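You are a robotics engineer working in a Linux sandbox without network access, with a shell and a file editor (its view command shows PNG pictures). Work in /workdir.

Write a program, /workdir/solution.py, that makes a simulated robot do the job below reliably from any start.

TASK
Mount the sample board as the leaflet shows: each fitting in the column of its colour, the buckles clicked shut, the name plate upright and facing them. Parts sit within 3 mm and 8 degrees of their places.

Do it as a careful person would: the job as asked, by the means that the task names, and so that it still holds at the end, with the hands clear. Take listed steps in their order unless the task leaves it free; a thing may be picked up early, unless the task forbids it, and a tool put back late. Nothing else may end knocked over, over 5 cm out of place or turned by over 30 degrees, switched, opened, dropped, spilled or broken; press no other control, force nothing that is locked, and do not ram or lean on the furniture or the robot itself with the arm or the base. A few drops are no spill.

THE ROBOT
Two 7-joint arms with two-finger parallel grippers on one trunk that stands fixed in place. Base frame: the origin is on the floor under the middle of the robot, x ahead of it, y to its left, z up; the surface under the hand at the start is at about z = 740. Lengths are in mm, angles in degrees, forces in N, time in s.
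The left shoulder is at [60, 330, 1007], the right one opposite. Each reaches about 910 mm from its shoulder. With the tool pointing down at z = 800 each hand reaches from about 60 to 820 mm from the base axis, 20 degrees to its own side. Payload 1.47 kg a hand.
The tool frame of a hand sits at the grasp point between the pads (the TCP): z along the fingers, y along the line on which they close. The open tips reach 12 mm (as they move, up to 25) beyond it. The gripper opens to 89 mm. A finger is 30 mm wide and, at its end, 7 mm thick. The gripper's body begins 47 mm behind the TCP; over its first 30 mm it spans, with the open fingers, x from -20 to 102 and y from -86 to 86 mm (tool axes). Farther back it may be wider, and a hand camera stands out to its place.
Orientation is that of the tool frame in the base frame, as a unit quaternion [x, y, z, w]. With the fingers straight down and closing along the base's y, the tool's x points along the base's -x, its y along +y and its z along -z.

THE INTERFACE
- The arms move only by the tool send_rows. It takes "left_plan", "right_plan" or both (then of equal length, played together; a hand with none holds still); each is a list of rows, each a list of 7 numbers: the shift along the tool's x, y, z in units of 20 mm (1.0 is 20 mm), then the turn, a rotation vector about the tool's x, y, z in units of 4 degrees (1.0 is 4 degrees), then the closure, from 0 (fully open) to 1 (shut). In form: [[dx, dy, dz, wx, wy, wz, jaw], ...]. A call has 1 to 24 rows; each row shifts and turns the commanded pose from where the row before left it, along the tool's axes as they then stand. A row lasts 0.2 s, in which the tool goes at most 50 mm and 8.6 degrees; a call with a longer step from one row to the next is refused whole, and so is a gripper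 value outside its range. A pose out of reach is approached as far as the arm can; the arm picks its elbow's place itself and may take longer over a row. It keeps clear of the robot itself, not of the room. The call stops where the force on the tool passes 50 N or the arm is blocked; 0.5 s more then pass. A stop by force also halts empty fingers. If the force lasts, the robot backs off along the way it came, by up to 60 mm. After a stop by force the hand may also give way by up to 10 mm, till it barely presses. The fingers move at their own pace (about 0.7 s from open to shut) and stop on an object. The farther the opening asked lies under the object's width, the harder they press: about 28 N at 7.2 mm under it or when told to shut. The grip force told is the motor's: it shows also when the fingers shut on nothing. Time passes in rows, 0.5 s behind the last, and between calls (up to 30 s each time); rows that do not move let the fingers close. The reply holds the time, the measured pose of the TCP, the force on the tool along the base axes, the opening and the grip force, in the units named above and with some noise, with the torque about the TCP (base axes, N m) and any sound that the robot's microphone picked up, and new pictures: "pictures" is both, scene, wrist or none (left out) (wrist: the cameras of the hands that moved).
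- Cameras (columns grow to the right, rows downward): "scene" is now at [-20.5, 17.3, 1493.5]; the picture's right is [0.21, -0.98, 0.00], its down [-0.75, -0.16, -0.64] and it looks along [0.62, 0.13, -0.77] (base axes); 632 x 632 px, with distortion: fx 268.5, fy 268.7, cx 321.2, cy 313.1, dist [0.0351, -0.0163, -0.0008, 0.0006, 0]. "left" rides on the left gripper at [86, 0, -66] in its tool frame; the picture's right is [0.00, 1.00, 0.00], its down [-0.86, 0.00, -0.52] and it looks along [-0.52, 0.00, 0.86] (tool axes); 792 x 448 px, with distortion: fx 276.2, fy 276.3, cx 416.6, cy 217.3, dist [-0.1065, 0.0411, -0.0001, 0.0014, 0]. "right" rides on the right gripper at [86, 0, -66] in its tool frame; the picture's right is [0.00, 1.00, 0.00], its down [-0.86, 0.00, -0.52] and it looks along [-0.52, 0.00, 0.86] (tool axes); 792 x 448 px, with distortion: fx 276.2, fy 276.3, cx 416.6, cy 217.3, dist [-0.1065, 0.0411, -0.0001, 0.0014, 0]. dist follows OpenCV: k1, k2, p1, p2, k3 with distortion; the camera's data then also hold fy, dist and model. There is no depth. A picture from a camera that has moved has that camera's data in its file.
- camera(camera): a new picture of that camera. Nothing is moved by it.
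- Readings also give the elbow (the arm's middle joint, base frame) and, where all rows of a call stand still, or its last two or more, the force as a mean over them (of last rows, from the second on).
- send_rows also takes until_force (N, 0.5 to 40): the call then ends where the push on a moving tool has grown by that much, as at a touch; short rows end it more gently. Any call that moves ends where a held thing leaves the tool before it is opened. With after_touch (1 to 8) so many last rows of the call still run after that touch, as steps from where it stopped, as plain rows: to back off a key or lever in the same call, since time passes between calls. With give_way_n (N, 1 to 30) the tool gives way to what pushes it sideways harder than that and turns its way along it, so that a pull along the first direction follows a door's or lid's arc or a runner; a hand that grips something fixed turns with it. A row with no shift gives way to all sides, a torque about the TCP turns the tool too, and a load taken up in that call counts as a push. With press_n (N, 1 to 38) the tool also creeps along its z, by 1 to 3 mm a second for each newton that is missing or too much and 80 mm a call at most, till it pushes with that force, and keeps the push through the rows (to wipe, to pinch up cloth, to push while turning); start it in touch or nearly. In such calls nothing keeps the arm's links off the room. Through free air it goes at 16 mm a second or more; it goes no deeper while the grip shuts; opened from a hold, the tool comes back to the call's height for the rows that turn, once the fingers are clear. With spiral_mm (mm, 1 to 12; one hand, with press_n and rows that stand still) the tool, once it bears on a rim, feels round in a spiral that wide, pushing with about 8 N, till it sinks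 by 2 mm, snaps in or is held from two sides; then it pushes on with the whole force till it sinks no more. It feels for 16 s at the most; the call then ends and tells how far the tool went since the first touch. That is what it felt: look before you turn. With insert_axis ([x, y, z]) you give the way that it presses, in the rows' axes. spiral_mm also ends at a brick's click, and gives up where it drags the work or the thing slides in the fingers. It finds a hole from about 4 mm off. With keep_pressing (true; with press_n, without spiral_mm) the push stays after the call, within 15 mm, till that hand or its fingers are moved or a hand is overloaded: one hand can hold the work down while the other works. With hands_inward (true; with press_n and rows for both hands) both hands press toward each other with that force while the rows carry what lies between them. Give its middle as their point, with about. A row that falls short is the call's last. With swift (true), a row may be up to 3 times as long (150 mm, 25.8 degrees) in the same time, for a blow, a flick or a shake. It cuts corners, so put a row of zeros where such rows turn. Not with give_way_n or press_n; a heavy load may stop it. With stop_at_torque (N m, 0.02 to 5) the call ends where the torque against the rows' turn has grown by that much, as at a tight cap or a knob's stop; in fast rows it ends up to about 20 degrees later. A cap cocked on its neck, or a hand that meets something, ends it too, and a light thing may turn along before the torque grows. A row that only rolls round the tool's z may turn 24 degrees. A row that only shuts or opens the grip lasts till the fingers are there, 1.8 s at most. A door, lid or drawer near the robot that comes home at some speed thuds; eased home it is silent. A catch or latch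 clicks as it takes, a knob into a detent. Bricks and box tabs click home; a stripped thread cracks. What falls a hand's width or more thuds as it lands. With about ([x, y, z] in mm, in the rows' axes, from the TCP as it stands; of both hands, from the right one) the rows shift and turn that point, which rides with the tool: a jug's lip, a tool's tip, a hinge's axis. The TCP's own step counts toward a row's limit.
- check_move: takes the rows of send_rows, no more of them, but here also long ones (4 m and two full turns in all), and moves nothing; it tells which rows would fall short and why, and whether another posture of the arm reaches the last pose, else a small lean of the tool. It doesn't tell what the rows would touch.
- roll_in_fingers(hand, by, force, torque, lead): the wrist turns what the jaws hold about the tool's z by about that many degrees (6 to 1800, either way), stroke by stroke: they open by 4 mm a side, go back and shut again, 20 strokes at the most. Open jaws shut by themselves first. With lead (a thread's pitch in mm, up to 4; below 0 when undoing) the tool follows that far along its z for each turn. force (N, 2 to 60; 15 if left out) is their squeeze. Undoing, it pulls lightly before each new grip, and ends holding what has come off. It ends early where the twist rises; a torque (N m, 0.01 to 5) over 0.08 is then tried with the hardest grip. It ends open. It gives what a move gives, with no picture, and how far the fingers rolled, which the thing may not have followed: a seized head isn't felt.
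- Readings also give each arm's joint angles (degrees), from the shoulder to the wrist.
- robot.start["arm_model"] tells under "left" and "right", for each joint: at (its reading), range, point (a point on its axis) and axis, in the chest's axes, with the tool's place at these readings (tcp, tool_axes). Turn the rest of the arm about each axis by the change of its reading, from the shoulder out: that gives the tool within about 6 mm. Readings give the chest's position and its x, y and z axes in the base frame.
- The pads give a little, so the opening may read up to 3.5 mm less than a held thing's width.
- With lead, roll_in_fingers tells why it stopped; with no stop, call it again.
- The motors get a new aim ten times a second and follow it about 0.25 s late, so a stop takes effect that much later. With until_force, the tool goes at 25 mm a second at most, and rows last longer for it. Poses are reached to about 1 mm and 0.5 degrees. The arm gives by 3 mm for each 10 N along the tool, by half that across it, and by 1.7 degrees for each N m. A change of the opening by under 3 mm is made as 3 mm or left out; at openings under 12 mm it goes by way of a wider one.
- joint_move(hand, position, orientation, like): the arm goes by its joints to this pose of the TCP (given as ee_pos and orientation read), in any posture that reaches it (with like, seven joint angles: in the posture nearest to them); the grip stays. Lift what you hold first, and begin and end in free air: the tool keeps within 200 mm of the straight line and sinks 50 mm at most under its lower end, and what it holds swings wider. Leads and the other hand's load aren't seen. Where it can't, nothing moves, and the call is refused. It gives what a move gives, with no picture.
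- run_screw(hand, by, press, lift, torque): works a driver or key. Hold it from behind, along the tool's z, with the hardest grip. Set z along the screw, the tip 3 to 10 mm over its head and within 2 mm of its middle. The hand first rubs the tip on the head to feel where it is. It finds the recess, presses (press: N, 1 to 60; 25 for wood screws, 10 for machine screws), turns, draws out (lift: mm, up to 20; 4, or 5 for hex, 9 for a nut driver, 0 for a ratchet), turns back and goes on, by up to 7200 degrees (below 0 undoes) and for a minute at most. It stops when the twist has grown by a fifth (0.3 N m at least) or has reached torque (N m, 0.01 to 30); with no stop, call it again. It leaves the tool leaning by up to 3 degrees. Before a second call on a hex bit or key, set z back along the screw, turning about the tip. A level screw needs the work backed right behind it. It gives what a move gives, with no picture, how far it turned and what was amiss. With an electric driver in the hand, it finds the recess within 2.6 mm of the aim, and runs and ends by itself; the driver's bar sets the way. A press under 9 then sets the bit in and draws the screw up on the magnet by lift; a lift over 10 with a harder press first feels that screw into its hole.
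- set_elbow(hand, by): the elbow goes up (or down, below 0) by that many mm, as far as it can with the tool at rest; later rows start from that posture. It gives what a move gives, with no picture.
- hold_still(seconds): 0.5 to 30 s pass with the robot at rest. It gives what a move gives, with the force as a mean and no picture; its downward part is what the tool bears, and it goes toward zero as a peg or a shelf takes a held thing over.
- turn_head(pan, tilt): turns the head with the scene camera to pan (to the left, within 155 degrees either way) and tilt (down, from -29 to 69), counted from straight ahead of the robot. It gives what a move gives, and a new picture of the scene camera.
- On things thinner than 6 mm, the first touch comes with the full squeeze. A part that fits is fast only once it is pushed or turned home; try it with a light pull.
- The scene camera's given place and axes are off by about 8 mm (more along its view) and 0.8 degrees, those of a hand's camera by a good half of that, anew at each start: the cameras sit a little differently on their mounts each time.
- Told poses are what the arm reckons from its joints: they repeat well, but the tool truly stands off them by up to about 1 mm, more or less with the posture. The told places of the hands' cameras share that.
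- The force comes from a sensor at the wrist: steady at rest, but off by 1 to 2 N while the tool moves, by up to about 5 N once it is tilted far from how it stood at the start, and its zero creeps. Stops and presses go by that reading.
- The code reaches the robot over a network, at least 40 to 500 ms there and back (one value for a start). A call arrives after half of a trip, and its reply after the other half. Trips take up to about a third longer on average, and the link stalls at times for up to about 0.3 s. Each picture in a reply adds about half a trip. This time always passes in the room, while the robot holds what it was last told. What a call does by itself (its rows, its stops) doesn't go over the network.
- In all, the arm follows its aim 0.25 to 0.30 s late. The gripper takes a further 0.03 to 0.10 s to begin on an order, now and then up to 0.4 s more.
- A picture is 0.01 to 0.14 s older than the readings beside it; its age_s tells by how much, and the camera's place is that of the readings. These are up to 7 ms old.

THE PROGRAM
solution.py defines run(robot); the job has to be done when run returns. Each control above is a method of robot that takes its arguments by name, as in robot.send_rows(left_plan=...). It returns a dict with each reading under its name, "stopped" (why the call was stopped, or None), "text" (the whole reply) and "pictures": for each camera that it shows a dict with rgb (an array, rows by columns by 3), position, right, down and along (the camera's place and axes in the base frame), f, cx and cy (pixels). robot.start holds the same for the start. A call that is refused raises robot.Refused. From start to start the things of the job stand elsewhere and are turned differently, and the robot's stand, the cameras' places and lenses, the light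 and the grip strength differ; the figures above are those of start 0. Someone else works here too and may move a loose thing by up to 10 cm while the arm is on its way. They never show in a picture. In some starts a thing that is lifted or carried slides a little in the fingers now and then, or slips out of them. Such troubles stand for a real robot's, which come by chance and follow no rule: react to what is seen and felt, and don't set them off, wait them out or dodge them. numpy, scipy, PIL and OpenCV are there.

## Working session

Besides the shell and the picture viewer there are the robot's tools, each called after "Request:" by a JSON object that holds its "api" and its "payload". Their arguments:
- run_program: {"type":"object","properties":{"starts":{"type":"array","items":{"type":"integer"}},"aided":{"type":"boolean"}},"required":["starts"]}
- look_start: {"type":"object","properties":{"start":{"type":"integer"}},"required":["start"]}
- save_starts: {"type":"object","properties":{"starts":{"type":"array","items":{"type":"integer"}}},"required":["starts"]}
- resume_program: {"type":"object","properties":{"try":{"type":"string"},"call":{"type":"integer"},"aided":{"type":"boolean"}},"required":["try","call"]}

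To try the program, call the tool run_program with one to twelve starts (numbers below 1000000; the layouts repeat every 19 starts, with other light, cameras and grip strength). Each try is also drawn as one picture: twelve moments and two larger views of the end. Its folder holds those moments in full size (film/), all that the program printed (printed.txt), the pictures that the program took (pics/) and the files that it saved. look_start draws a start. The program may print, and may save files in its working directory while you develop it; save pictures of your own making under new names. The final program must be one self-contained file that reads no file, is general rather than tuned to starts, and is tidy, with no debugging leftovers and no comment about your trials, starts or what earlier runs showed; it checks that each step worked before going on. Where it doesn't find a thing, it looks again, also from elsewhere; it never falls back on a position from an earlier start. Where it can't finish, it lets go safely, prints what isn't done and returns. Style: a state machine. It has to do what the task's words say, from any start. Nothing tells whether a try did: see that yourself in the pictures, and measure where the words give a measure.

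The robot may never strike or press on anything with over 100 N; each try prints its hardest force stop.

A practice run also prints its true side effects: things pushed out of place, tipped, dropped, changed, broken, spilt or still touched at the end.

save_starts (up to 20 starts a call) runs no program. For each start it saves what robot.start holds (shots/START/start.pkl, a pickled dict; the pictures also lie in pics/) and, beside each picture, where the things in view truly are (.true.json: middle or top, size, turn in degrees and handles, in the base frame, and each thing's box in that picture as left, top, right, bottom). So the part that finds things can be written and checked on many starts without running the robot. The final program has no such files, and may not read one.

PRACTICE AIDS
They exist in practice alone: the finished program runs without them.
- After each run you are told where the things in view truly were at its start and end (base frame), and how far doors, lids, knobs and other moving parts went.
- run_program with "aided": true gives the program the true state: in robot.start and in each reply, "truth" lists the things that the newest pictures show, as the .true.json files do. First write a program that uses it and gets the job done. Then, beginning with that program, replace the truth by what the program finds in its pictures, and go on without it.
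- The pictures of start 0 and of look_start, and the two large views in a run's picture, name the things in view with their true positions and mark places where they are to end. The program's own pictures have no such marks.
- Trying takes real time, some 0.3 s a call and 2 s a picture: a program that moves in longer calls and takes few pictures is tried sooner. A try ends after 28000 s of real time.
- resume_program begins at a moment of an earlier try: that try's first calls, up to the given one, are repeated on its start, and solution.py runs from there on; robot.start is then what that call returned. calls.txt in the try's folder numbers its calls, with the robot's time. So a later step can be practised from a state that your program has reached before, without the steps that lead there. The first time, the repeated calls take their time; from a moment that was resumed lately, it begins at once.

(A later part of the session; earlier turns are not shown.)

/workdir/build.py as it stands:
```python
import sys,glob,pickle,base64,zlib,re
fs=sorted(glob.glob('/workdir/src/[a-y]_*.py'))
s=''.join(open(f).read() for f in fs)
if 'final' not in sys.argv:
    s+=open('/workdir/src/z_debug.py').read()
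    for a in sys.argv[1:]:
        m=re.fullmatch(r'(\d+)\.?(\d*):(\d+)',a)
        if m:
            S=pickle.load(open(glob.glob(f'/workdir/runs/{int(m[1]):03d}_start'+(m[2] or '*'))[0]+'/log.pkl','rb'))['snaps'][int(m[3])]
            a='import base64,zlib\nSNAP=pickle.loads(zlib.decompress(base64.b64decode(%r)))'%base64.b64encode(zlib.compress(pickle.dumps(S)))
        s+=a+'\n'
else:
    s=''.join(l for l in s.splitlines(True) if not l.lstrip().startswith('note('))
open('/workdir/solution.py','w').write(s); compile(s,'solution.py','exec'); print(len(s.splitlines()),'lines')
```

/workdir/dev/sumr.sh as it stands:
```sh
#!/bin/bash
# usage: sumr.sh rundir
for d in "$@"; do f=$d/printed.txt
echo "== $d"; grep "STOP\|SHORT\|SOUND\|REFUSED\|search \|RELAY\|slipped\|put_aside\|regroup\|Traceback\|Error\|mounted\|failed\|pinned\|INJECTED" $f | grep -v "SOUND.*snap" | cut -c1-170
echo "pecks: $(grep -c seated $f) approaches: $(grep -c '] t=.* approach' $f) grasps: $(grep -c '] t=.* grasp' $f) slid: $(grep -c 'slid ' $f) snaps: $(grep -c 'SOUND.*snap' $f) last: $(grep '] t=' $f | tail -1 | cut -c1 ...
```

Request:
{"api": "resume_program", "payload": {"try": "017_start6", "call": 250, "aided": true}}

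```text
start 6: the program ran to its end; ended at 1347 s after 485 calls; force stops 0; side effects: none; picture: runs/018_start6/film.png
truly, at the start (base frame, mm): orange buckle housing middle [502.0, 479.0, 746.0], turned -87.0 degrees; orange strap slider middle [503.0, 307.0, 744.0], turned 22.0 degrees; orange strap ring middle [288.0, 600.0, 744.0], turned -122.0 degrees; orange barrel lock middle [288.0, -68.0, 755.0], turned -169.0 degrees; orange cord end middle [626.0, 24.0, 749.0], turned 55.0 degrees; purple buckle housing middle [487.0, -74.0, 746.0], turned -94.0 degrees; purple strap slider middle [655.0, 422.0, 744.0], turned -158.0 degrees; purple strap ring middle [416.0, 579.0, 744.0], turned -155.0 degrees; purple barrel lock middle [522.0, -142.0, 755.0], turned 97.0 degrees; purple cord end middle [255.0, 18.0, 749.0], turned -52.0 degrees; white buckle housing middle [312.0, 414.0, 746.0], turned -140.0 degrees; white strap slider middle [302.0, -250.0, 744.0], turned 107.0 degrees; white strap ring middle [492.0, 371.0, 744.0], turned -124.0 degrees; white barrel lock middle [362.0, -245.0, 755.0], turned -25.0 degrees; white cord end middle [450.0, 434.0, 749.0], turned 92.0 degrees; name plate middle [445.0, -170.0, 756.0], turned 80.0 degrees
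truly, at the end (base frame, mm): orange buckle housing middle [392.0, 214.0, 762.0], turned -90.0 degrees; orange strap slider middle [444.0, 215.0, 760.0], turned -90.0 degrees; orange strap ring middle [484.0, 215.0, 760.0], turned -90.0 degrees; orange barrel lock middle [530.0, 237.0, 771.0], turned 90.0 degrees; orange cord end middle [530.0, 194.0, 765.0], turned 70.0 degrees; purple buckle housing middle [392.0, 121.0, 762.0], turned -90.0 degrees; purple strap slider middle [444.0, 120.0, 760.0], turned 90.0 degrees; purple strap ring middle [486.0, 120.0, 760.0], turned -91.0 degrees; purple barrel lock middle [530.0, 143.0, 771.0], turned 91.0 degrees; purple cord end middle [530.0, 99.0, 765.0], turned -69.0 degrees; white buckle housing middle [393.0, 25.0, 762.0], turned -90.0 degrees; white strap slider middle [444.0, 26.0, 760.0], turned 90.0 degrees; white strap ring middle [486.0, 25.0, 760.0], turned -91.0 degrees; white barrel lock middle [530.0, 48.0, 771.0], turned 90.0 degrees; white cord end middle [530.0, 3.0, 765.0], turned 11.0 degrees; name plate middle [558.0, 120.0, 773.0], turned -90.0 degrees
.03] 0.978 0.891
    confirm white strap slider (np.float64(0.870466610672692), np.float64(0.441539665879219)) 0.0
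    track purple strap slider [ 0.08  0.52  0.    0.    0.   -0.9 ] 0.918 0.94
    confirm purple strap slider (np.float64(0.498068793384539), np.float64(0.3857690745379898)) 0.0
    track white buckle housing [-0.26 -0.02  0.    0.    0.   -0.23] 0.985 0.99
    confirm white buckle housing (np.float64(0.6516073399578879), np.float64(0.03923660891666714)) 0.0
    track purple buckle housing [-0.34 -0.04  0.    0.    0.   -0.04] 0.967 0.974
    confirm purple buckle housing (np.float64(1.0867889909937722), np.float64(0.009418053254194092)) 0.0
    board [-0.2  -0.28 -0.31  0.    0.04  0.07] 0.888
    track purple barrel lock [-0.19 -0.08  0.    0.    0.    0.  ] 0.926 0.957
    confirm purple barrel lock (np.float64(0.45342908049391073), np.float64(0.07387797649312233)) 0.6
    track orange barrel lock [0.59 0.27 0.   0.   0.   0.  ] 0.693 0.943
    confirm orange barrel lock (np.float64(0.4808865226988853), np.float64(0.12575326841587753)) 0.6
    track orange cord end [ 0.06 -0.01  0.    0.    0.    0.  ] 0.955 1.0
    confirm orange cord end (np.float64(0.6780703428313601), np.float64(0.0)) 0.0
    track purple strap ring [ 0.04 -0.1   0.    0.    0.    0.03] 0.956 0.984
    confirm purple strap ring (np.float64(0.4128937643804458), np.float64(1.3038174943260117)) 0.0
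    track orange strap ring [-0.09  0.26  0.    0.    0.    0.89] 0.948 0.924
    confirm orange strap ring (np.float64(0.3587905238500419), np.float64(1.4396473868848148)) 0.0
    track purple strap slider [ 0.32 -0.14  0.    0.    0.    0.51] 0.907 0.945
    confirm purple strap slider (np.float64(0.5004427932136566), np.float64(0.12782407483183533)) 0.0
    track orange strap slider [ 0.47  0.17  0.    0.    0.   -0.08] 0.931 0.949
    confirm orange strap slider (np.float64(0.5552459538592267), np.float64(0.15045771575557865)) 0.0
    track purple buckle housing [ 0.14 -0.16  0.    0.    0.    0.53] 0.966 0.982
    confirm purple buckle housing (np.float64(0.8791610904678957), np.float64(0.5427778508882568)) 0.0
    track orange buckle housing [-0.33  0.18  0.    0.    0.    0.02] 0.952 0.986
    confirm orange buckle housing (np.float64(1.0380993631726148), np.float64(0.059127733987310194)) 0.0
[728-734] t=1342 cpu=1.1 inspect orange buckle prong left J=[23, -7, 0, 138, 0, 49, -5]
[734-735] t=1347 cpu=0.0 finish orange buckle prong left J=[-13, -44, -2, 156, -2, 67, -159]
```

```bash
cd /workdir && dev/sumr.sh runs/018_start6; grep "squeezed\|confirm.*prong\|slid \|^    down" runs/018_start6/printed.txt | cut -c1-160; grep confirm runs/018_start6/printed.txt | head -n 14
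```

```text
== runs/018_start6
    plan RELAY [355.    10.   756.01] cost 5.917 gripyaw 180 pitch 0 open 27.781 facing 0.0 [296.43  16.63 740.     0.     0.     0.  ]
    pinned purple cord end [354.96   9.15 764.  ] 0.949 285.101 [354.67   9.35 755.78   0.04   0.8    1.94]
[263-271] t=504 cpu=2.3 search purple cord end left J=[44, -1, 0, 137, 0, 44, 124]
INJECTED white strap ring [468.4   -8.5  845.19] 14.249206161915955
The white strap ring slipped out of the fingers.
    pinned white strap ring [485.48  31.84 764.  ] 0.945 297.146 [485.02  29.73 759.3   -7.59   8.01  19.23]
[319-326] t=608 cpu=2.9 search white strap ring left J=[39, 14, 0, 119, 0, 48, 158]
    plan RELAY [414.36 -95.42 743.19] cost 1.518 gripyaw 195 pitch 0 open 59.733 facing 0.0 [485.02  29.73 759.3   -7.59   8.01  19.23]
    pinned white strap ring [413.9  -94.47 748.  ] 0.987 642.382 [414.66 -94.56 739.28   0.29   0.16  -1.48]
[337-345] t=647 cpu=3.3 search white strap ring left J=[50, 18, -2, 112, 1, 50, 148]
INJECTED white strap slider [443.18  19.57 845.18] 4.778392525703248
The white strap slider slipped out of the fingers.
    pinned white strap slider [431.67 -47.59 748.  ] 0.717 283.312 [426.76 -47.7  750.05   2.34 -28.03 175.43]
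    pinned white strap slider [482.48 219.86 764.  ] -0.0 -321.139 [456.66 193.3  776.97  89.71  39.53  37.04]
    pinned white strap slider [424.38 243.22 764.  ] 0.0 -389.034 [424.6  218.22 769.05 -64.9   83.47  39.57]
    pinned white strap slider [430.12 -47.48 748.  ] 0.962 622.004 [429.05 -45.83 747.72  21.52  -0.45   0.85]
[412-427] t=804 cpu=10.0 search white strap slider right J=[38, 12, -3, 121, 1, 47, 34]
    plan RELAY [415.04 -93.53 748.56] cost 3.347 gripyaw 90 pitch 15 open 36.252 facing 0.0 [429.05 -45.83 747.72  21.52  -0.45   0.85]
    pinned white strap slider [415.97 -94.09 748.  ] 0.968 726.713 [415.06 -94.31 739.4    0.     0.1    0.16]
[438-446] t=842 cpu=2.9 search white strap slider right J=[29, 5, 2, 130, 0, 45, 32]
INJECTED white buckle housing [421.   160.6  845.19] 11.282704856299997
The white buckle housing slipped out of the fingers.
    pinned white buckle housing [420.75 158.39 764.  ] 0.983 1510.995 [415.91 160.26 759.55  -8.92   8.59  89.54]
[511-518] t=965 cpu=3.4 search white buckle housing left J=[17, -4, 4, 140, 0, 43, 81]
    plan RELAY [415.02 338.84 744.54] cost 1.606 gripyaw 270 pitch 0 open 60.071 facing 0.0 [415.91 160.26 759.55  -8.92   8.59  89.54]
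    pinned white buckle housing [415.97 336.7  748.  ] 0.99 1833.987 [415.72 335.24 739.69  -0.     0.52  90.42]
[529-537] t=1001 cpu=3.1 search white buckle housing left J=[-9, -11, 2, 148, 1, 43, 73]
INJECTED white buckle prong [357.3   66.6  845.19] 6.8396119551686265
The white buckle prong slipped out of the fingers.
    pinned white buckle prong [379.94  87.31 764.  ] 0.929 1122.022 [385.05  86.11 763.82  16.66  -1.07   6.03]
[601-608] t=1116 cpu=3.0 search white buckle prong left J=[35, -16, 3, 153, 1, 43, 157]
    plan RELAY [400.19 -95.04 741.01] cost 4.236 gripyaw 90 pitch -15 open 66.668 facing 0.0 [385.05  86.11 763.82  16.66  -1.07   6.03]
    pinned white buckle prong [394.55 -94.5  748.  ] 0.971 1318.989 [400.12 -95.75 739.67   0.34   1.3    0.42]
[619-627] t=1155 cpu=2.7 search white buckle prong left J=[50, 16, -1, 115, 0, 49, 150]
    plan RELAY [ 505. -170.  740.] cost 8.323 gripyaw 180 pitch 0 open 47.0 facing 0.0 [ 538.57 -279.4   740.      0.      0.      8.42]
pecks: 11 approaches: 24 grasps: 24 slid: 3 snaps: 3 last: [734-735] t=1347 cpu=0.0 finish orange b
    down [ 0.25 -0.31 -0.44  0.08 -0.27  0.28] [1.  0.2 0.8]
    slid 0 1.851 [-1.85 -0.3   0.28  0.08 -0.27  0.28] [1.1 0.4 0.4]
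    squeezed 71.2 27.7 snap
    down [-0.14 -0.23  0.08  0.15  0.22  0.  ] [0.4 0.4 0.8]
    slid 0 2.343 [-2.34  0.03  0.25  0.15  0.22  0.  ] [0.4 0.3 0.3]
    squeezed 70.7 27.7 snap
    down [ 0.35  0.15  0.02  0.05 -0.01 -0.02] [0.6 0.  0.3]
    slid 0 2.744 [-2.74 -0.11  0.46  0.05 -0.01 -0.02] [0.5 0.3 0.2]
    squeezed 70.7 28.2 snap
    confirm purple cord end (np.float64(0.39172248634648527), np.float64(0.0)) 0.0
    confirm orange cord end (np.float64(0.6446310940331554), np.float64(0.0)) 0.0
    confirm white strap ring (np.float64(0.19691694916667732), np.float64(0.25951860791013814)) 0.0
    confirm purple strap ring (np.float64(0.4005801287065955), np.float64(0.5298935010625883)) 0.0
    confirm orange strap ring (np.float64(0.24593995964975665), np.float64(0.5470776071009595)) 0.0
    confirm white strap slider (np.float64(0.7542680724084095), np.float64(0.474003754130365)) 0.0
    confirm purple strap slider (np.float64(0.0639491293381821), np.float64(0.5140492312973777)) 0.0
    confirm orange strap slider (np.float64(0.10275670794891849), np.float64(0.22768202757404765)) 0.0
    confirm white buckle housing (np.float64(0.6731775450401035), np.float64(0.38630475014582544)) 0.0
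    confirm purple buckle housing (np.float64(0.0771954925865696), np.float64(0.6414953267890553)) 0.0
    confirm orange buckle housing (np.float64(1.0026377953974717), np.float64(0.401547773212485)) 0.0
    confirm white buckle housing (np.float64(0.8021231508515516), np.float64(0.27133457242692316)) 0.0
    confirm purple buckle housing (np.float64(0.864124700321995), np.float64(0.05089011425556578)) 0.0
    confirm orange buckle housing (np.float64(0.8845605438968317), np.float64(0.07747042771256929)) 0.0
```

View /workdir/runs/018_start6/film.png

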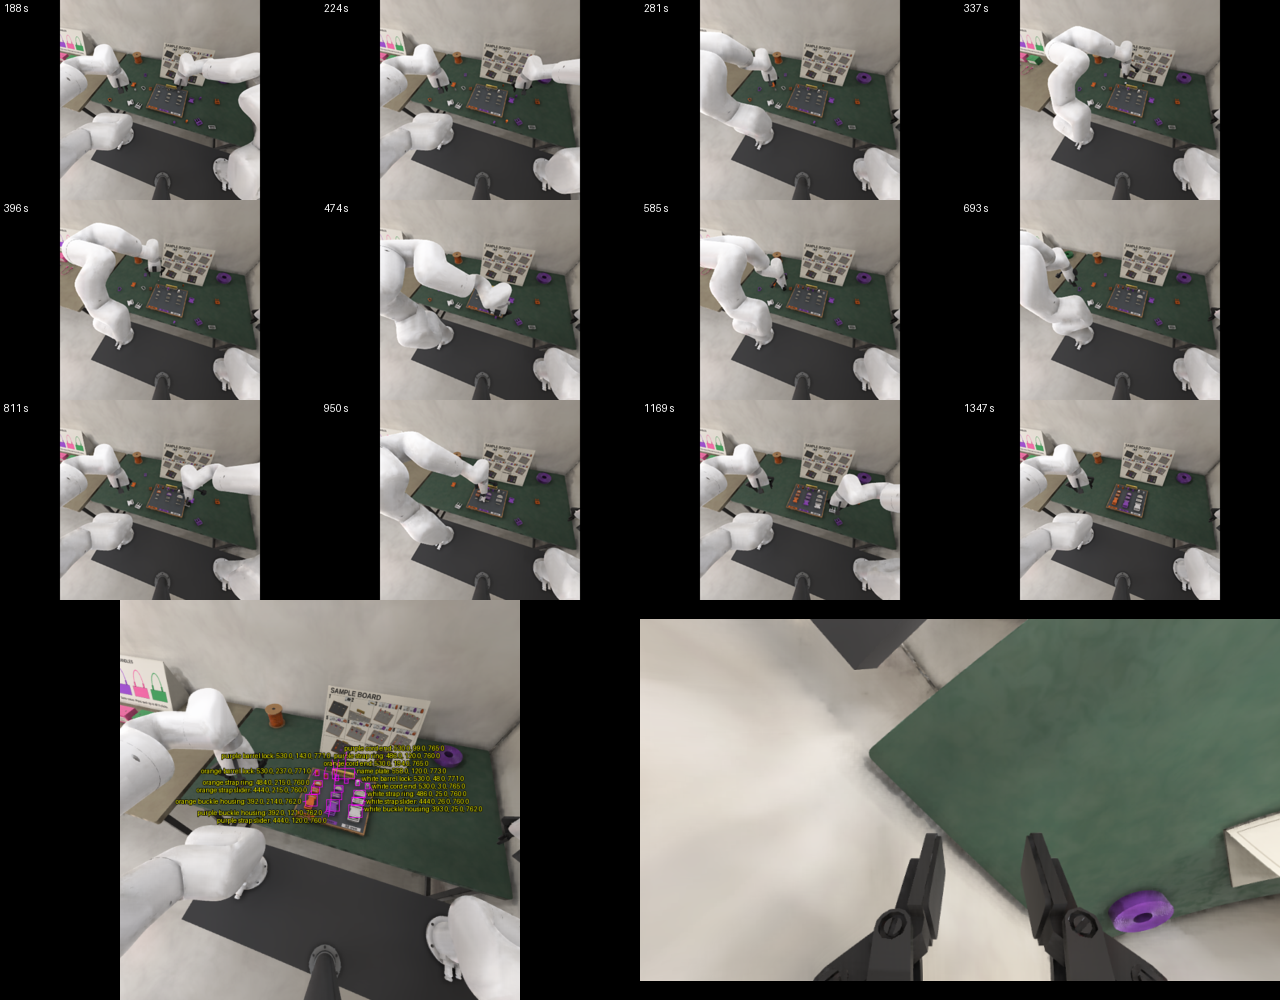

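```bash
cd /workdir && python build.py && ls runs/018_start6 runs/018_start6/film; ls dev
```

```text
2460 lines
runs/018_start6:
calls.txt
film
film.png
log.pkl
pics
printed.txt
solution.py

runs/018_start6/film:
00_188s.png
01_224s.png
02_281s.png
03_337s.png
04_396s.png
05_474s.png
06_585s.png
07_693s.png
08_811s.png
09_950s.png
10_1169s.png
11_1347s.png
base.py
board0.pkl
chain.py
colstat.py
drops.py
ed.py
fitboard.py
geo.py
inject.py
lg.py
mont.py
off.py
sumr.sh
t1.py
t2.py
t3.py
t4.py
t5.py
t6.py
t7.py
t8.py
t9.py
t_fit.py
t_id.py
tfind.py
x_hyst.py
x_plug.py
```

Request:
{"api": "run_program", "payload": {"starts": [13,10,8,16]}}

```text
start 13: the program ran to its end; ended at 903 s after 531 calls; force stops 0; side effects: none; picture: runs/019_start13/film.png
truly, at the start (base frame, mm): orange buckle housing middle [613.0, 249.0, 746.0], turned -116.0 degrees; orange strap slider middle [577.0, 334.0, 744.0], turned 52.0 degrees; orange strap ring middle [630.0, 321.0, 744.0], turned -110.0 degrees; orange barrel lock middle [636.0, -380.0, 755.0], turned 175.0 degrees; orange cord end middle [726.0, -356.0, 749.0], turned -129.0 degrees; purple buckle housing middle [712.0, -282.0, 746.0], turned -104.0 degrees; purple strap slider middle [788.0, 168.0, 744.0], turned 138.0 degrees; purple strap ring middle [749.0, 350.0, 744.0], turned -21.0 degrees; purple barrel lock middle [677.0, -434.0, 755.0], turned 126.0 degrees; purple cord end middle [576.0, -494.0, 749.0], turned -115.0 degrees; white buckle housing middle [465.0, 245.0, 746.0], turned -119.0 degrees; white strap slider middle [475.0, -545.0, 744.0], turned -74.0 degrees; white strap ring middle [687.0, 145.0, 744.0], turned 100.0 degrees; white barrel lock middle [638.0,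 -278.0, 755.0], turned -9.0 degrees; white cord end middle [550.0, 235.0, 749.0], turned 1.0 degrees; name plate middle [723.0, -593.0, 756.0], turned -93.0 degrees
truly, at the end (base frame, mm): orange buckle housing middle [542.0, 15.0, 762.0], turned -90.0 degrees; orange strap slider middle [594.0, 15.0, 760.0], turned -90.0 degrees; orange strap ring middle [635.0, 15.0, 760.0], turned -89.0 degrees; orange barrel lock middle [680.0, 37.0, 771.0], turned 90.0 degrees; orange cord end middle [680.0, -7.0, 765.0], turned -114.0 degrees; purple buckle housing middle [543.0, -80.0, 762.0], turned -90.0 degrees; purple strap slider middle [595.0, -80.0, 760.0], turned 90.0 degrees; purple strap ring middle [635.0, -80.0, 760.0], turned -90.0 degrees; purple barrel lock middle [680.0, -58.0, 771.0], turned -90.0 degrees; purple cord end middle [680.0, -102.0, 765.0], turned -71.0 degrees; white buckle housing middle [543.0, -175.0, 762.0], turned -90.0 degrees; white strap slider middle [594.0, -174.0, 760.0], turned 90.0 degrees; white strap ring middle [636.0, -174.0, 760.0], turned -90.0 degrees; white barrel lock middle [680.0, -153.0, 771.0], turned 88.0 degrees; white cord end middle [680.0, -197.0, 765.0], turned 33.0 degrees; name plate middle [708.0, -79.0, 773.0], turned -90.0 degrees
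firm white strap slider (np.float64(0.15228596529513366), np.float64(0.14645617730263893)) 0.0
    track purple strap slider [ 0.11  0.21  0.    0.    0.   -0.2 ] 0.934 0.932
    confirm purple strap slider (np.float64(0.8263980372104979), np.float64(0.1677746099023807)) 0.0
    track white buckle housing [-0.07 -0.24  0.    0.    0.    0.44] 0.982 0.997
    confirm white buckle housing (np.float64(0.1408145459288659), np.float64(0.3725752653180905)) 0.0
    track purple buckle housing [-0.15 -0.11  0.    0.    0.    0.21] 0.946 0.98
    confirm purple buckle housing (np.float64(0.35056806160844933), np.float64(0.23926464026007466)) 0.0
    board [ 0.6  -0.17  0.13 -0.01  0.02 -0.08] 0.879
    track name plate [-0.15 -0.57  0.    0.    0.    0.23] 0.96 0.999
    ripple 0.043 0.007 1141.744
    confirm name plate (np.float64(0.4345468545176101), np.float64(0.17005754810662665)) 1.0
    track purple barrel lock [ 0.18 -0.06  0.    0.    0.    0.  ] 0.834 0.962
    confirm purple barrel lock (np.float64(0.3334853847684703), np.float64(0.22239747286903366)) 0.6
    track orange cord end [-0.03 -0.12  0.    0.    0.    0.  ] 0.967 0.994
    confirm orange cord end (np.float64(0.5153837181311232), np.float64(0.0)) 0.0
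    track purple strap ring [-0.06 -0.17  0.    0.    0.   -0.02] 0.937 0.963
    confirm purple strap ring (np.float64(0.5794740530425119), np.float64(0.07203541519078271)) 0.0
    track orange strap ring [-0.11  0.06  0.    0.    0.   -0.09] 0.971 0.997
    confirm orange strap ring (np.float64(0.38424081136138444), np.float64(0.4598100678677213)) 0.0
    track purple strap slider [-0.35 -0.19  0.    0.    0.    0.12] 0.918 0.929
    confirm purple strap slider (np.float64(0.4398038285335786), np.float64(0.29138305167725775)) 0.0
    track orange strap slider [-0.07  0.11  0.    0.    0.    0.05] 0.923 0.998
    confirm orange strap slider (np.float64(0.32729375861991383), np.float64(0.3014684791100706)) 0.0
    track purple buckle housing [-0.17 -0.09  0.    0.    0.   -0.08] 0.954 0.98
    confirm purple buckle housing (np.float64(0.479312770911944), np.float64(0.1599199064643244)) 0.0
    track orange buckle housing [-0.52  0.33  0.    0.    0.   -0.11] 0.957 0.99
    confirm orange buckle housing (np.float64(1.1461107770752375), np.float64(0.10243720987938332)) 0.0
[524-530] t=898 cpu=1.2 inspect orange buckle prong right J=[30, 29, 0, 91, 0, 60, -5]
[530-531] t=903 cpu=0.0 finish orange buckle prong right J=[-13, -43, -2, 156, -2, 68, -159]

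start 10: the program ran to its end; ended at 931 s after 479 calls; force stops 0; side effects: none; picture: runs/019_start10/film.png
truly, at the start (base frame, mm): orange buckle housing middle [580.0, 312.0, 746.0], turned -134.0 degrees; orange strap slider middle [566.0, 239.0, 744.0], turned -53.0 degrees; orange strap ring middle [719.0, 512.0, 744.0], turned 49.0 degrees; orange barrel lock middle [349.0, 56.0, 755.0], turned -125.0 degrees; orange cord end middle [721.0, -25.0, 749.0], turned -102.0 degrees; purple buckle housing middle [524.0, -226.0, 746.0], turned -113.0 degrees; purple strap slider middle [691.0, 369.0, 744.0], turned 37.0 degrees; purple strap ring middle [704.0, 268.0, 744.0], turned -48.0 degrees; purple barrel lock middle [622.0, -254.0, 755.0], turned -86.0 degrees; purple cord end middle [349.0, -65.0, 749.0], turned -8.0 degrees; white buckle housing middle [419.0, 338.0, 746.0], turned -99.0 degrees; white strap slider middle [380.0, -314.0, 744.0], turned -91.0 degrees; white strap ring middle [587.0, 418.0, 744.0], turned -3.0 degrees; white barrel lock middle [499.0, -436.0, 755.0], turned 143.0 degrees; white cord end middle [728.0, 213.0, 749.0], turned 100.0 degrees; name plate middle [816.0, -277.0, 756.0], turned 22.0 degrees
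truly, at the end (base frame, mm): orange buckle housing middle [492.0, 115.0, 762.0], turned -90.0 degrees; orange strap slider middle [545.0, 115.0, 760.0], turned -90.0 degrees; orange strap ring middle [584.0, 115.0, 760.0], turned -90.0 degrees; orange barrel lock middle [630.0, 137.0, 771.0], turned -92.0 degrees; orange cord end middle [630.0, 93.0, 765.0], turned -72.0 degrees; purple buckle housing middle [493.0, 20.0, 762.0], turned -90.0 degrees; purple strap slider middle [544.0, 20.0, 760.0], turned -90.0 degrees; purple strap ring middle [585.0, 20.0, 760.0], turned -90.0 degrees; purple barrel lock middle [630.0, 43.0, 771.0], turned 91.0 degrees; purple cord end middle [631.0, -2.0, 765.0], turned 23.0 degrees; white buckle housing middle [493.0, -74.0, 762.0], turned -90.0 degrees; white strap slider middle [544.0, -75.0, 760.0], turned 90.0 degrees; white strap ring middle [586.0, -75.0, 760.0], turned -90.0 degrees; white barrel lock middle [630.0, -52.0, 771.0], turned -94.0 degrees; white cord end middle [631.0, -97.0, 765.0], turned 86.0 degrees; name plate middle [658.0, 20.0, 773.0], turned -90.0 degrees
  0.11] 0.956 0.907
    confirm white strap slider (np.float64(0.026581538701520094), np.float64(0.2357708191761958)) 0.0
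    track purple strap slider [0.58 0.05 0.   0.   0.   0.76] 0.891 0.964
    confirm purple strap slider (np.float64(0.7138835133649857), np.float64(0.04778913685169073)) 0.0
    track white buckle housing [-0.25  0.03  0.    0.    0.    0.06] 0.977 0.989
    confirm white buckle housing (np.float64(0.19104029257076974), np.float64(0.207946318043156)) 0.0
    track purple buckle housing [-0.16  0.02  0.    0.    0.    0.41] 0.946 0.981
    confirm purple buckle housing (np.float64(0.09415394976535532), np.float64(0.004798271084666794)) 0.0
    board [ 0.47  0.04 -0.27  0.03  0.03 -0.06] 0.933
    track purple barrel lock [0.2  0.13 0.   0.   0.   0.  ] 0.889 0.967
    confirm purple barrel lock (np.float64(0.4857676627259354), np.float64(2.2587490210698036)) 0.6
    track orange barrel lock [0.3 0.4 0.  0.  0.  0. ] 0.766 0.986
    confirm orange barrel lock (np.float64(0.7038191899322813), np.float64(4.109859195310861)) 0.6
    track orange cord end [-0.16  0.04  0.    0.    0.    0.  ] 0.961 1.0
    confirm orange cord end (np.float64(0.44709848398160584), np.float64(0.0)) 0.0
    track purple strap ring [-0.16 -0.04  0.    0.    0.    0.02] 0.954 0.992
    confirm purple strap ring (np.float64(0.4590952636450819), np.float64(0.0077054686375106485)) 0.0
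    track orange strap ring [-0.05  0.08  0.    0.    0.    0.19] 0.942 0.977
    confirm orange strap ring (np.float64(0.24167577328249823), np.float64(0.06967722217373762)) 0.0
    track purple strap slider [-0.09 -0.21  0.    0.    0.   -0.28] 0.911 0.956
    confirm purple strap slider (np.float64(0.8150540931589507), np.float64(0.2334754276522517)) 0.0
    track orange strap slider [ 0.37  0.24  0.    0.    0.   -0.1 ] 0.944 0.98
    confirm orange strap slider (np.float64(0.5809629456617242), np.float64(0.10309109835517916)) 0.0
    track purple buckle housing [-0.05 -0.14  0.    0.    0.    0.1 ] 0.956 0.982
    confirm purple buckle housing (np.float64(0.23219599463681861), np.float64(0.09602816544634152)) 0.0
    track orange buckle housing [-0.31  0.11  0.    0.    0.    0.09] 0.956 0.993
    confirm orange buckle housing (np.float64(0.8720277957896725), np.float64(0.14701178482386013)) 0.0
[470-478] t=926 cpu=1.1 inspect orange buckle prong right J=[-13, -43, -3, 156, -2, 67, -158]
[478-479] t=930 cpu=0.0 finish orange buckle prong right J=[-13, -43, -3, 156, -2, 67, -158]

start 8: the program ran to its end; ended at 836 s after 482 calls; force stops 0; side effects: none; picture: runs/019_start8/film.png
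truly, at the start (base frame, mm): orange buckle housing middle [284.0, 395.0, 746.0], turned -100.0 degrees; orange strap slider middle [551.0, 508.0, 744.0], turned 176.0 degrees; orange strap ring middle [460.0, 282.0, 744.0], turned -21.0 degrees; orange barrel lock middle [644.0, -85.0, 755.0], turned 8.0 degrees; orange cord end middle [275.0, 33.0, 749.0], turned 156.0 degrees; purple buckle housing middle [462.0, -182.0, 746.0], turned -87.0 degrees; purple strap slider middle [268.0, 259.0, 744.0], turned 84.0 degrees; purple strap ring middle [465.0, 385.0, 744.0], turned -13.0 degrees; purple barrel lock middle [259.0, -50.0, 755.0], turned 98.0 degrees; purple cord end middle [272.0, -198.0, 749.0], turned 131.0 degrees; white buckle housing middle [286.0, 463.0, 746.0], turned -111.0 degrees; white strap slider middle [325.0, -341.0, 744.0], turned 108.0 degrees; white strap ring middle [599.0, 315.0, 744.0], turned 89.0 degrees; white barrel lock middle [276.0, -361.0, 755.0], turned -15.0 degrees; white cord end middle [353.0, 412.0, 749.0], turned -147.0 degrees; name plate middle [580.0, -185.0, 756.0], turned -64.0 degrees
truly, at the end (base frame, mm): orange buckle housing middle [392.0, 166.0, 762.0], turned -90.0 degrees; orange strap slider middle [444.0, 165.0, 760.0], turned 91.0 degrees; orange strap ring middle [485.0, 165.0, 760.0], turned -90.0 degrees; orange barrel lock middle [530.0, 187.0, 771.0], turned 88.0 degrees; orange cord end middle [530.0, 144.0, 765.0], turned 126.0 degrees; purple buckle housing middle [393.0, 71.0, 762.0], turned -90.0 degrees; purple strap slider middle [445.0, 70.0, 760.0], turned 90.0 degrees; purple strap ring middle [486.0, 70.0, 760.0], turned -90.0 degrees; purple barrel lock middle [530.0, 92.0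, 771.0], turned 89.0 degrees; purple cord end middle [530.0, 48.0, 765.0], turned 131.0 degrees; white buckle housing middle [394.0, -25.0, 762.0], turned -90.0 degrees; white strap slider middle [445.0, -24.0, 760.0], turned -90.0 degrees; white strap ring middle [487.0, -25.0, 760.0], turned -90.0 degrees; white barrel lock middle [530.0, -3.0, 771.0], turned 90.0 degrees; white cord end middle [530.0, -47.0, 765.0], turned 154.0 degrees; name plate middle [558.0, 71.0, 773.0], turned -90.0 degrees
   0.    0.06] 0.964 0.999
    confirm purple strap ring (np.float64(0.44432677076895966), np.float64(0.0434969105179448)) 0.0
    track white strap slider [ 0.02 -0.12  0.    0.    0.   -0.3 ] 0.974 0.955
    confirm white strap slider (np.float64(0.4748295242625948), np.float64(0.434147358191467)) 0.0
    track purple strap slider [ 0.67 -0.05  0.    0.    0.   -0.39] 0.909 0.931
    confirm purple strap slider (np.float64(0.7183506659873476), np.float64(0.031075886318262746)) 0.0
    track white buckle housing [-0.32 -0.13  0.    0.    0.    0.31] 0.983 0.997
    confirm white buckle housing (np.float64(0.26123092231706685), np.float64(0.27050863860677055)) 0.0
    track purple buckle housing [-0.28  0.33  0.    0.    0.   -0.18] 0.955 0.997
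    confirm purple buckle housing (np.float64(0.9303599299673853), np.float64(0.22961680959824093)) 0.0
    board [ 0.9  -0.17 -0.28  0.01 -0.01  0.02] 0.869
    track orange barrel lock [-0.16  0.18  0.    0.    0.    0.  ] 0.679 0.989
    confirm orange barrel lock (np.float64(0.2565542566036806), np.float64(0.0)) 0.6
    track orange cord end [-0.03 -0.03  0.    0.    0.    0.  ] 0.97 1.0
    confirm orange cord end (np.float64(0.6145390446185407), np.float64(0.0)) 0.0
    track purple strap ring [0.09 0.19 0.   0.   0.   0.3 ] 0.959 0.996
    confirm purple strap ring (np.float64(0.44774353283089374), np.float64(0.33865101373970674)) 0.0
    track orange strap ring [ 0.19  0.03  0.    0.    0.   -0.53] 0.964 0.985
    confirm orange strap ring (np.float64(0.47057859976218125), np.float64(0.23612068165468258)) 0.0
    track purple strap slider [ 0.16 -0.11  0.    0.    0.    0.31] 0.928 0.944
    confirm purple strap slider (np.float64(0.8388123179818298), np.float64(0.34553477626474205)) 0.0
    track orange strap slider [0.14 0.3  0.   0.   0.   0.05] 0.925 0.986
    confirm orange strap slider (np.float64(0.16918239266188773), np.float64(0.3847226622134201)) 0.0
    track purple buckle housing [ 0.16 -0.08  0.    0.    0.   -0.01] 0.96 0.986
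    confirm purple buckle housing (np.float64(0.8738411357963692), np.float64(0.22381165183028884)) 0.0
    track orange buckle housing [-0.48  0.38  0.    0.    0.   -0.46] 0.963 0.996
    confirm orange buckle housing (np.float64(1.4394149957170843), np.float64(0.13008326018666594)) 0.0
[473-481] t=832 cpu=1.1 inspect orange buckle prong right J=[-13, -43, -2, 156, -2, 68, -158]
[481-482] t=836 cpu=0.0 finish orange buckle prong right J=[-13, -43, -2, 156, -2, 68, -158]

start 16: the program ran to its end; ended at 916 s after 472 calls; force stops 0; side effects: none; picture: runs/019_start16/film.png
truly, at the start (base frame, mm): orange buckle housing middle [422.0, 330.0, 746.0], turned -72.0 degrees; orange strap slider middle [424.0, 391.0, 744.0], turned -63.0 degrees; orange strap ring middle [268.0, 219.0, 744.0], turned 115.0 degrees; orange barrel lock middle [543.0, -261.0, 755.0], turned 47.0 degrees; orange cord end middle [454.0, -288.0, 749.0], turned 64.0 degrees; purple buckle housing middle [491.0, -195.0, 746.0], turned -79.0 degrees; purple strap slider middle [472.0, 240.0, 744.0], turned -144.0 degrees; purple strap ring middle [581.0, 235.0, 744.0], turned -53.0 degrees; purple barrel lock middle [272.0, -114.0, 755.0], turned 146.0 degrees; purple cord end middle [578.0, -170.0, 749.0], turned -103.0 degrees; white buckle housing middle [338.0, 370.0, 746.0], turned -111.0 degrees; white strap slider middle [375.0, -362.0, 744.0], turned -33.0 degrees; white strap ring middle [532.0, 335.0, 744.0], turned -64.0 degrees; white barrel lock middle [506.0, -420.0, 755.0], turned 13.0 degrees; white cord end middle [427.0, 498.0, 749.0], turned 54.0 degrees; name plate middle [332.0, -472.0, 756.0], turned -1.0 degrees
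truly, at the end (base frame, mm): orange buckle housing middle [393.0, 115.0, 762.0], turned -90.0 degrees; orange strap slider middle [444.0, 115.0, 760.0], turned -90.0 degrees; orange strap ring middle [485.0, 115.0, 760.0], turned -90.0 degrees; orange barrel lock middle [530.0, 138.0, 771.0], turned 88.0 degrees; orange cord end middle [530.0, 94.0, 765.0], turned 94.0 degrees; purple buckle housing middle [393.0, 20.0, 762.0], turned -90.0 degrees; purple strap slider middle [444.0, 20.0, 760.0], turned 90.0 degrees; purple strap ring middle [486.0, 20.0, 760.0], turned -90.0 degrees; purple barrel lock middle [530.0, 43.0, 771.0], turned -90.0 degrees; purple cord end middle [530.0, -2.0, 765.0], turned -88.0 degrees; white buckle housing middle [393.0, -75.0, 762.0], turned -90.0 degrees; white strap slider middle [444.0, -74.0, 760.0], turned 90.0 degrees; white strap ring middle [486.0, -75.0, 760.0], turned -90.0 degrees; white barrel lock middle [530.0, -53.0, 771.0], turned 87.0 degrees; white cord end middle [531.0, -97.0, 765.0], turned -7.0 degrees; name plate middle [558.0, 20.0, 773.0], turned -90.0 degrees
.22] 0.939 0.813
    confirm white strap slider (np.float64(0.3003565883107945), np.float64(0.21247465174110403)) 0.0
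    track purple strap slider [ 0.46  0.09  0.    0.    0.   -0.09] 0.875 0.972
    confirm purple strap slider (np.float64(0.5871754358617732), np.float64(0.0891493224042108)) 0.0
    track white buckle housing [-0.33 -0.3   0.    0.    0.    0.12] 0.966 0.973
    confirm white buckle housing (np.float64(0.5992330166232341), np.float64(0.2599306750928747)) 0.0
    track purple buckle housing [-0.07  0.09  0.    0.    0.   -0.3 ] 0.957 0.984
    confirm purple buckle housing (np.float64(0.2761012770674084), np.float64(0.19010807953520725)) 0.0
    board [ 0.42 -0.79 -0.14 -0.1   0.   -0.03] 0.908
    track purple barrel lock [-0.01  0.35  0.    0.    0.    0.  ] 0.879 0.962
    confirm purple barrel lock (np.float64(0.8686112270687542), np.float64(0.872217102642793)) 0.6
    track orange barrel lock [0.18 0.41 0.   0.   0.   0.  ] 0.637 0.987
    confirm orange barrel lock (np.float64(0.924678422961459), np.float64(1.1902458115411605)) 0.6
    track orange cord end [-0.01  0.21  0.    0.    0.    0.  ] 0.952 0.996
    confirm orange cord end (np.float64(0.8106761048622116), np.float64(0.0)) 0.0
    track purple strap ring [-0.02  0.26  0.    0.    0.   -0.07] 0.961 0.998
    confirm purple strap ring (np.float64(0.2718430673674196), np.float64(0.06507761223400621)) 0.0
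    track orange strap ring [0.14 0.28 0.   0.   0.   0.57] 0.95 0.953
    confirm orange strap ring (np.float64(0.2851958847300128), np.float64(0.6519980501007296)) 0.0
    track purple strap slider [ 0.11 -0.04  0.    0.    0.   -0.22] 0.897 0.954
    confirm purple strap slider (np.float64(0.6874021746859015), np.float64(0.1280588668655298)) 0.0
    track orange strap slider [ 0.42  0.32  0.    0.    0.   -0.69] 0.938 0.967
    confirm orange strap slider (np.float64(0.6107772079077116), np.float64(0.40250819573228114)) 0.0
    track purple buckle housing [ 0.07  0.11  0.    0.    0.   -0.09] 0.962 0.991
    confirm purple buckle housing (np.float64(0.3817078616407332), np.float64(0.2775807616618806)) 0.0
    track orange buckle housing [-0.18  0.64  0.    0.    0.   -0.66] 0.962 0.985
    confirm orange buckle housing (np.float64(0.48839864088339124), np.float64(0.35307501345101855)) 0.0
[463-471] t=911 cpu=1.2 inspect orange buckle prong right J=[-13, -43, -2, 156, -2, 67, -158]
[471-472] t=916 cpu=0.0 finish orange buckle prong right J=[-13, -43, -2, 156, -2, 67, -158]
```

```bash
cd /workdir && dev/sumr.sh runs/019_start*; grep -h "squeezed" runs/019_start*/printed.txt | tr '\n' ';'; grep -h seated runs/019_start*/printed.txt | grep -v "(0, 0)" | cut -c1-120
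```

```text
== runs/019_start10
    plan RELAY [475. -65. 756.] cost 36.212 gripyaw 90 pitch 10 open 22.0 facing 1.0 [ 816.46 -277.18  740.      0.      0.    112.4 ]
pecks: 19 approaches: 20 grasps: 20 slid: 3 snaps: 3 last: [478-479] t=930 cpu=0.0 finish orange bu
== runs/019_start13
    plan RELAY [ 565. -125.  756.] cost 8.64 gripyaw 0 pitch 0 open 28.0 facing 0.6 [ 635.75 -379.46  740.      0.      0.     85.44]
    plan RELAY [580. 100. 740.] cost 9.629 gripyaw 0 pitch 0 open 27.7 facing 0.0 [550.23 235.1  740.     0.     0.     0.  ]
    plan RELAY [580. -35. 756.] cost 9.796 gripyaw 90 pitch 0 open 27.7 facing 0.0 [655.34  89.66 740.     0.     0.     0.  ]
    plan RELAY [565. -35. 756.] cost 10.067 gripyaw 0 pitch 0 open 59.0 facing 0.0 [ 687.79  145.39  740.     -0.     -0.   -169.42]
pecks: 17 approaches: 24 grasps: 24 slid: 3 snaps: 3 last: [530-531] t=903 cpu=0.0 finish orange bu
== runs/019_start16
    pinned name plate [554.82  19.64 764.  ] 0.0 -239.399 [558.55  20.49 756.2   -1.18   0.77 179.19]
    pinned name plate [554.55  19.14 764.  ] 0.849 100.635 [559.18  20.54 756.49  -0.19  -3.14   0.42]
[88-102] t=235 cpu=8.1 search name plate right J=[34, 27, -1, 98, 0, 54, 154]
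pecks: 16 approaches: 19 grasps: 19 slid: 3 snaps: 3 last: [471-472] t=916 cpu=0.0 finish orange bu
== runs/019_start8
pecks: 25 approaches: 19 grasps: 19 slid: 3 snaps: 3 last: [481-482] t=836 cpu=0.0 finish orange bu
    squeezed 71.1 27.7 snap;    squeezed 71.1 27.9 snap;    squeezed 70.8 27.6 snap;    squeezed 71.2 27.7 snap;    squeezed 70.8 27.6 snap;    squeezed 71.2 28.3 snap;    squeezed 71.2 27.6 snap;    squeezed 71.2 27.7 snap;    squeezed 70.7 27.8 snap;    squeezed 70.8 28.2 snap;    squeezed 70.8 27.9 snap;    squeezed 70.8 27.9 snap;    seated (1.1, 0) [ 0.42  0.29  0.15  0.04  0.13 -0.01] [ 0.  -0.2  0.4] 45.9
    seated (1.1, 0) [ 0.27 -0.48  8.36  0.08  0.05 -0.29] [-1.3  0.8  0.7] 47.9
    seated (-1.1, 0) [ 0.27 -0.47 -0.33  0.08  0.05 -0.29] [-0.6  0.6  0.5] 47.9
    seated (1.1, 0) [ 0.42 -0.07 -0.38 -0.05 -0.12  0.16] [-0.4  0.1  2.2] 46.8
    seated (1.1, 0) [ 0.65 -0.13  5.89 -0.01  0.01 -0.06] [ 0.2 -0.4  0.4] 16.1
    seated (-1.1, 0) [-0.35  0.16  5.59 -0.01  0.01 -0.06] [-0.2 -0.5  0. ] 16.1
    seated (0, 1.1) [ 0.25 -0.44  6.19 -0.12  0.01 -0.06] [-0.1 -0.6  0.5] 16.1
    seated (0, -1.1) [-0.05  0.16 -0.1  -0.01 -0.1  -0.06] [-0.9 -0.9  2.7] 16.1
    seated (1.1, 0) [ 0.37  0.29  6.11  0.07 -0.23  0.1 ] [ 0.3 -0.4  0.2] 16.1
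    seated (-1.1, 0) [ 0.47  0.38  6.61  0.18 -0.23  0.1 ] [-1.2 -0.7  0.4] 16.1
    seated (0, 1.1) [ 0.27 -0.12  6.71  0.07 -0.23 -0.02] [-0.7 -0.9  0.4] 16.1
    seated (0, -1.1) [ 0.56  0.28  0.02  0.18 -0.23  0.1 ] [-0.7 -0.3  0.8] 16.1
    seated (1.1, 0) [ 0.03  0.05 -0.11  0.11 -0.1   0.06] [ 0.3 -0.1  0.1] 35.2
```

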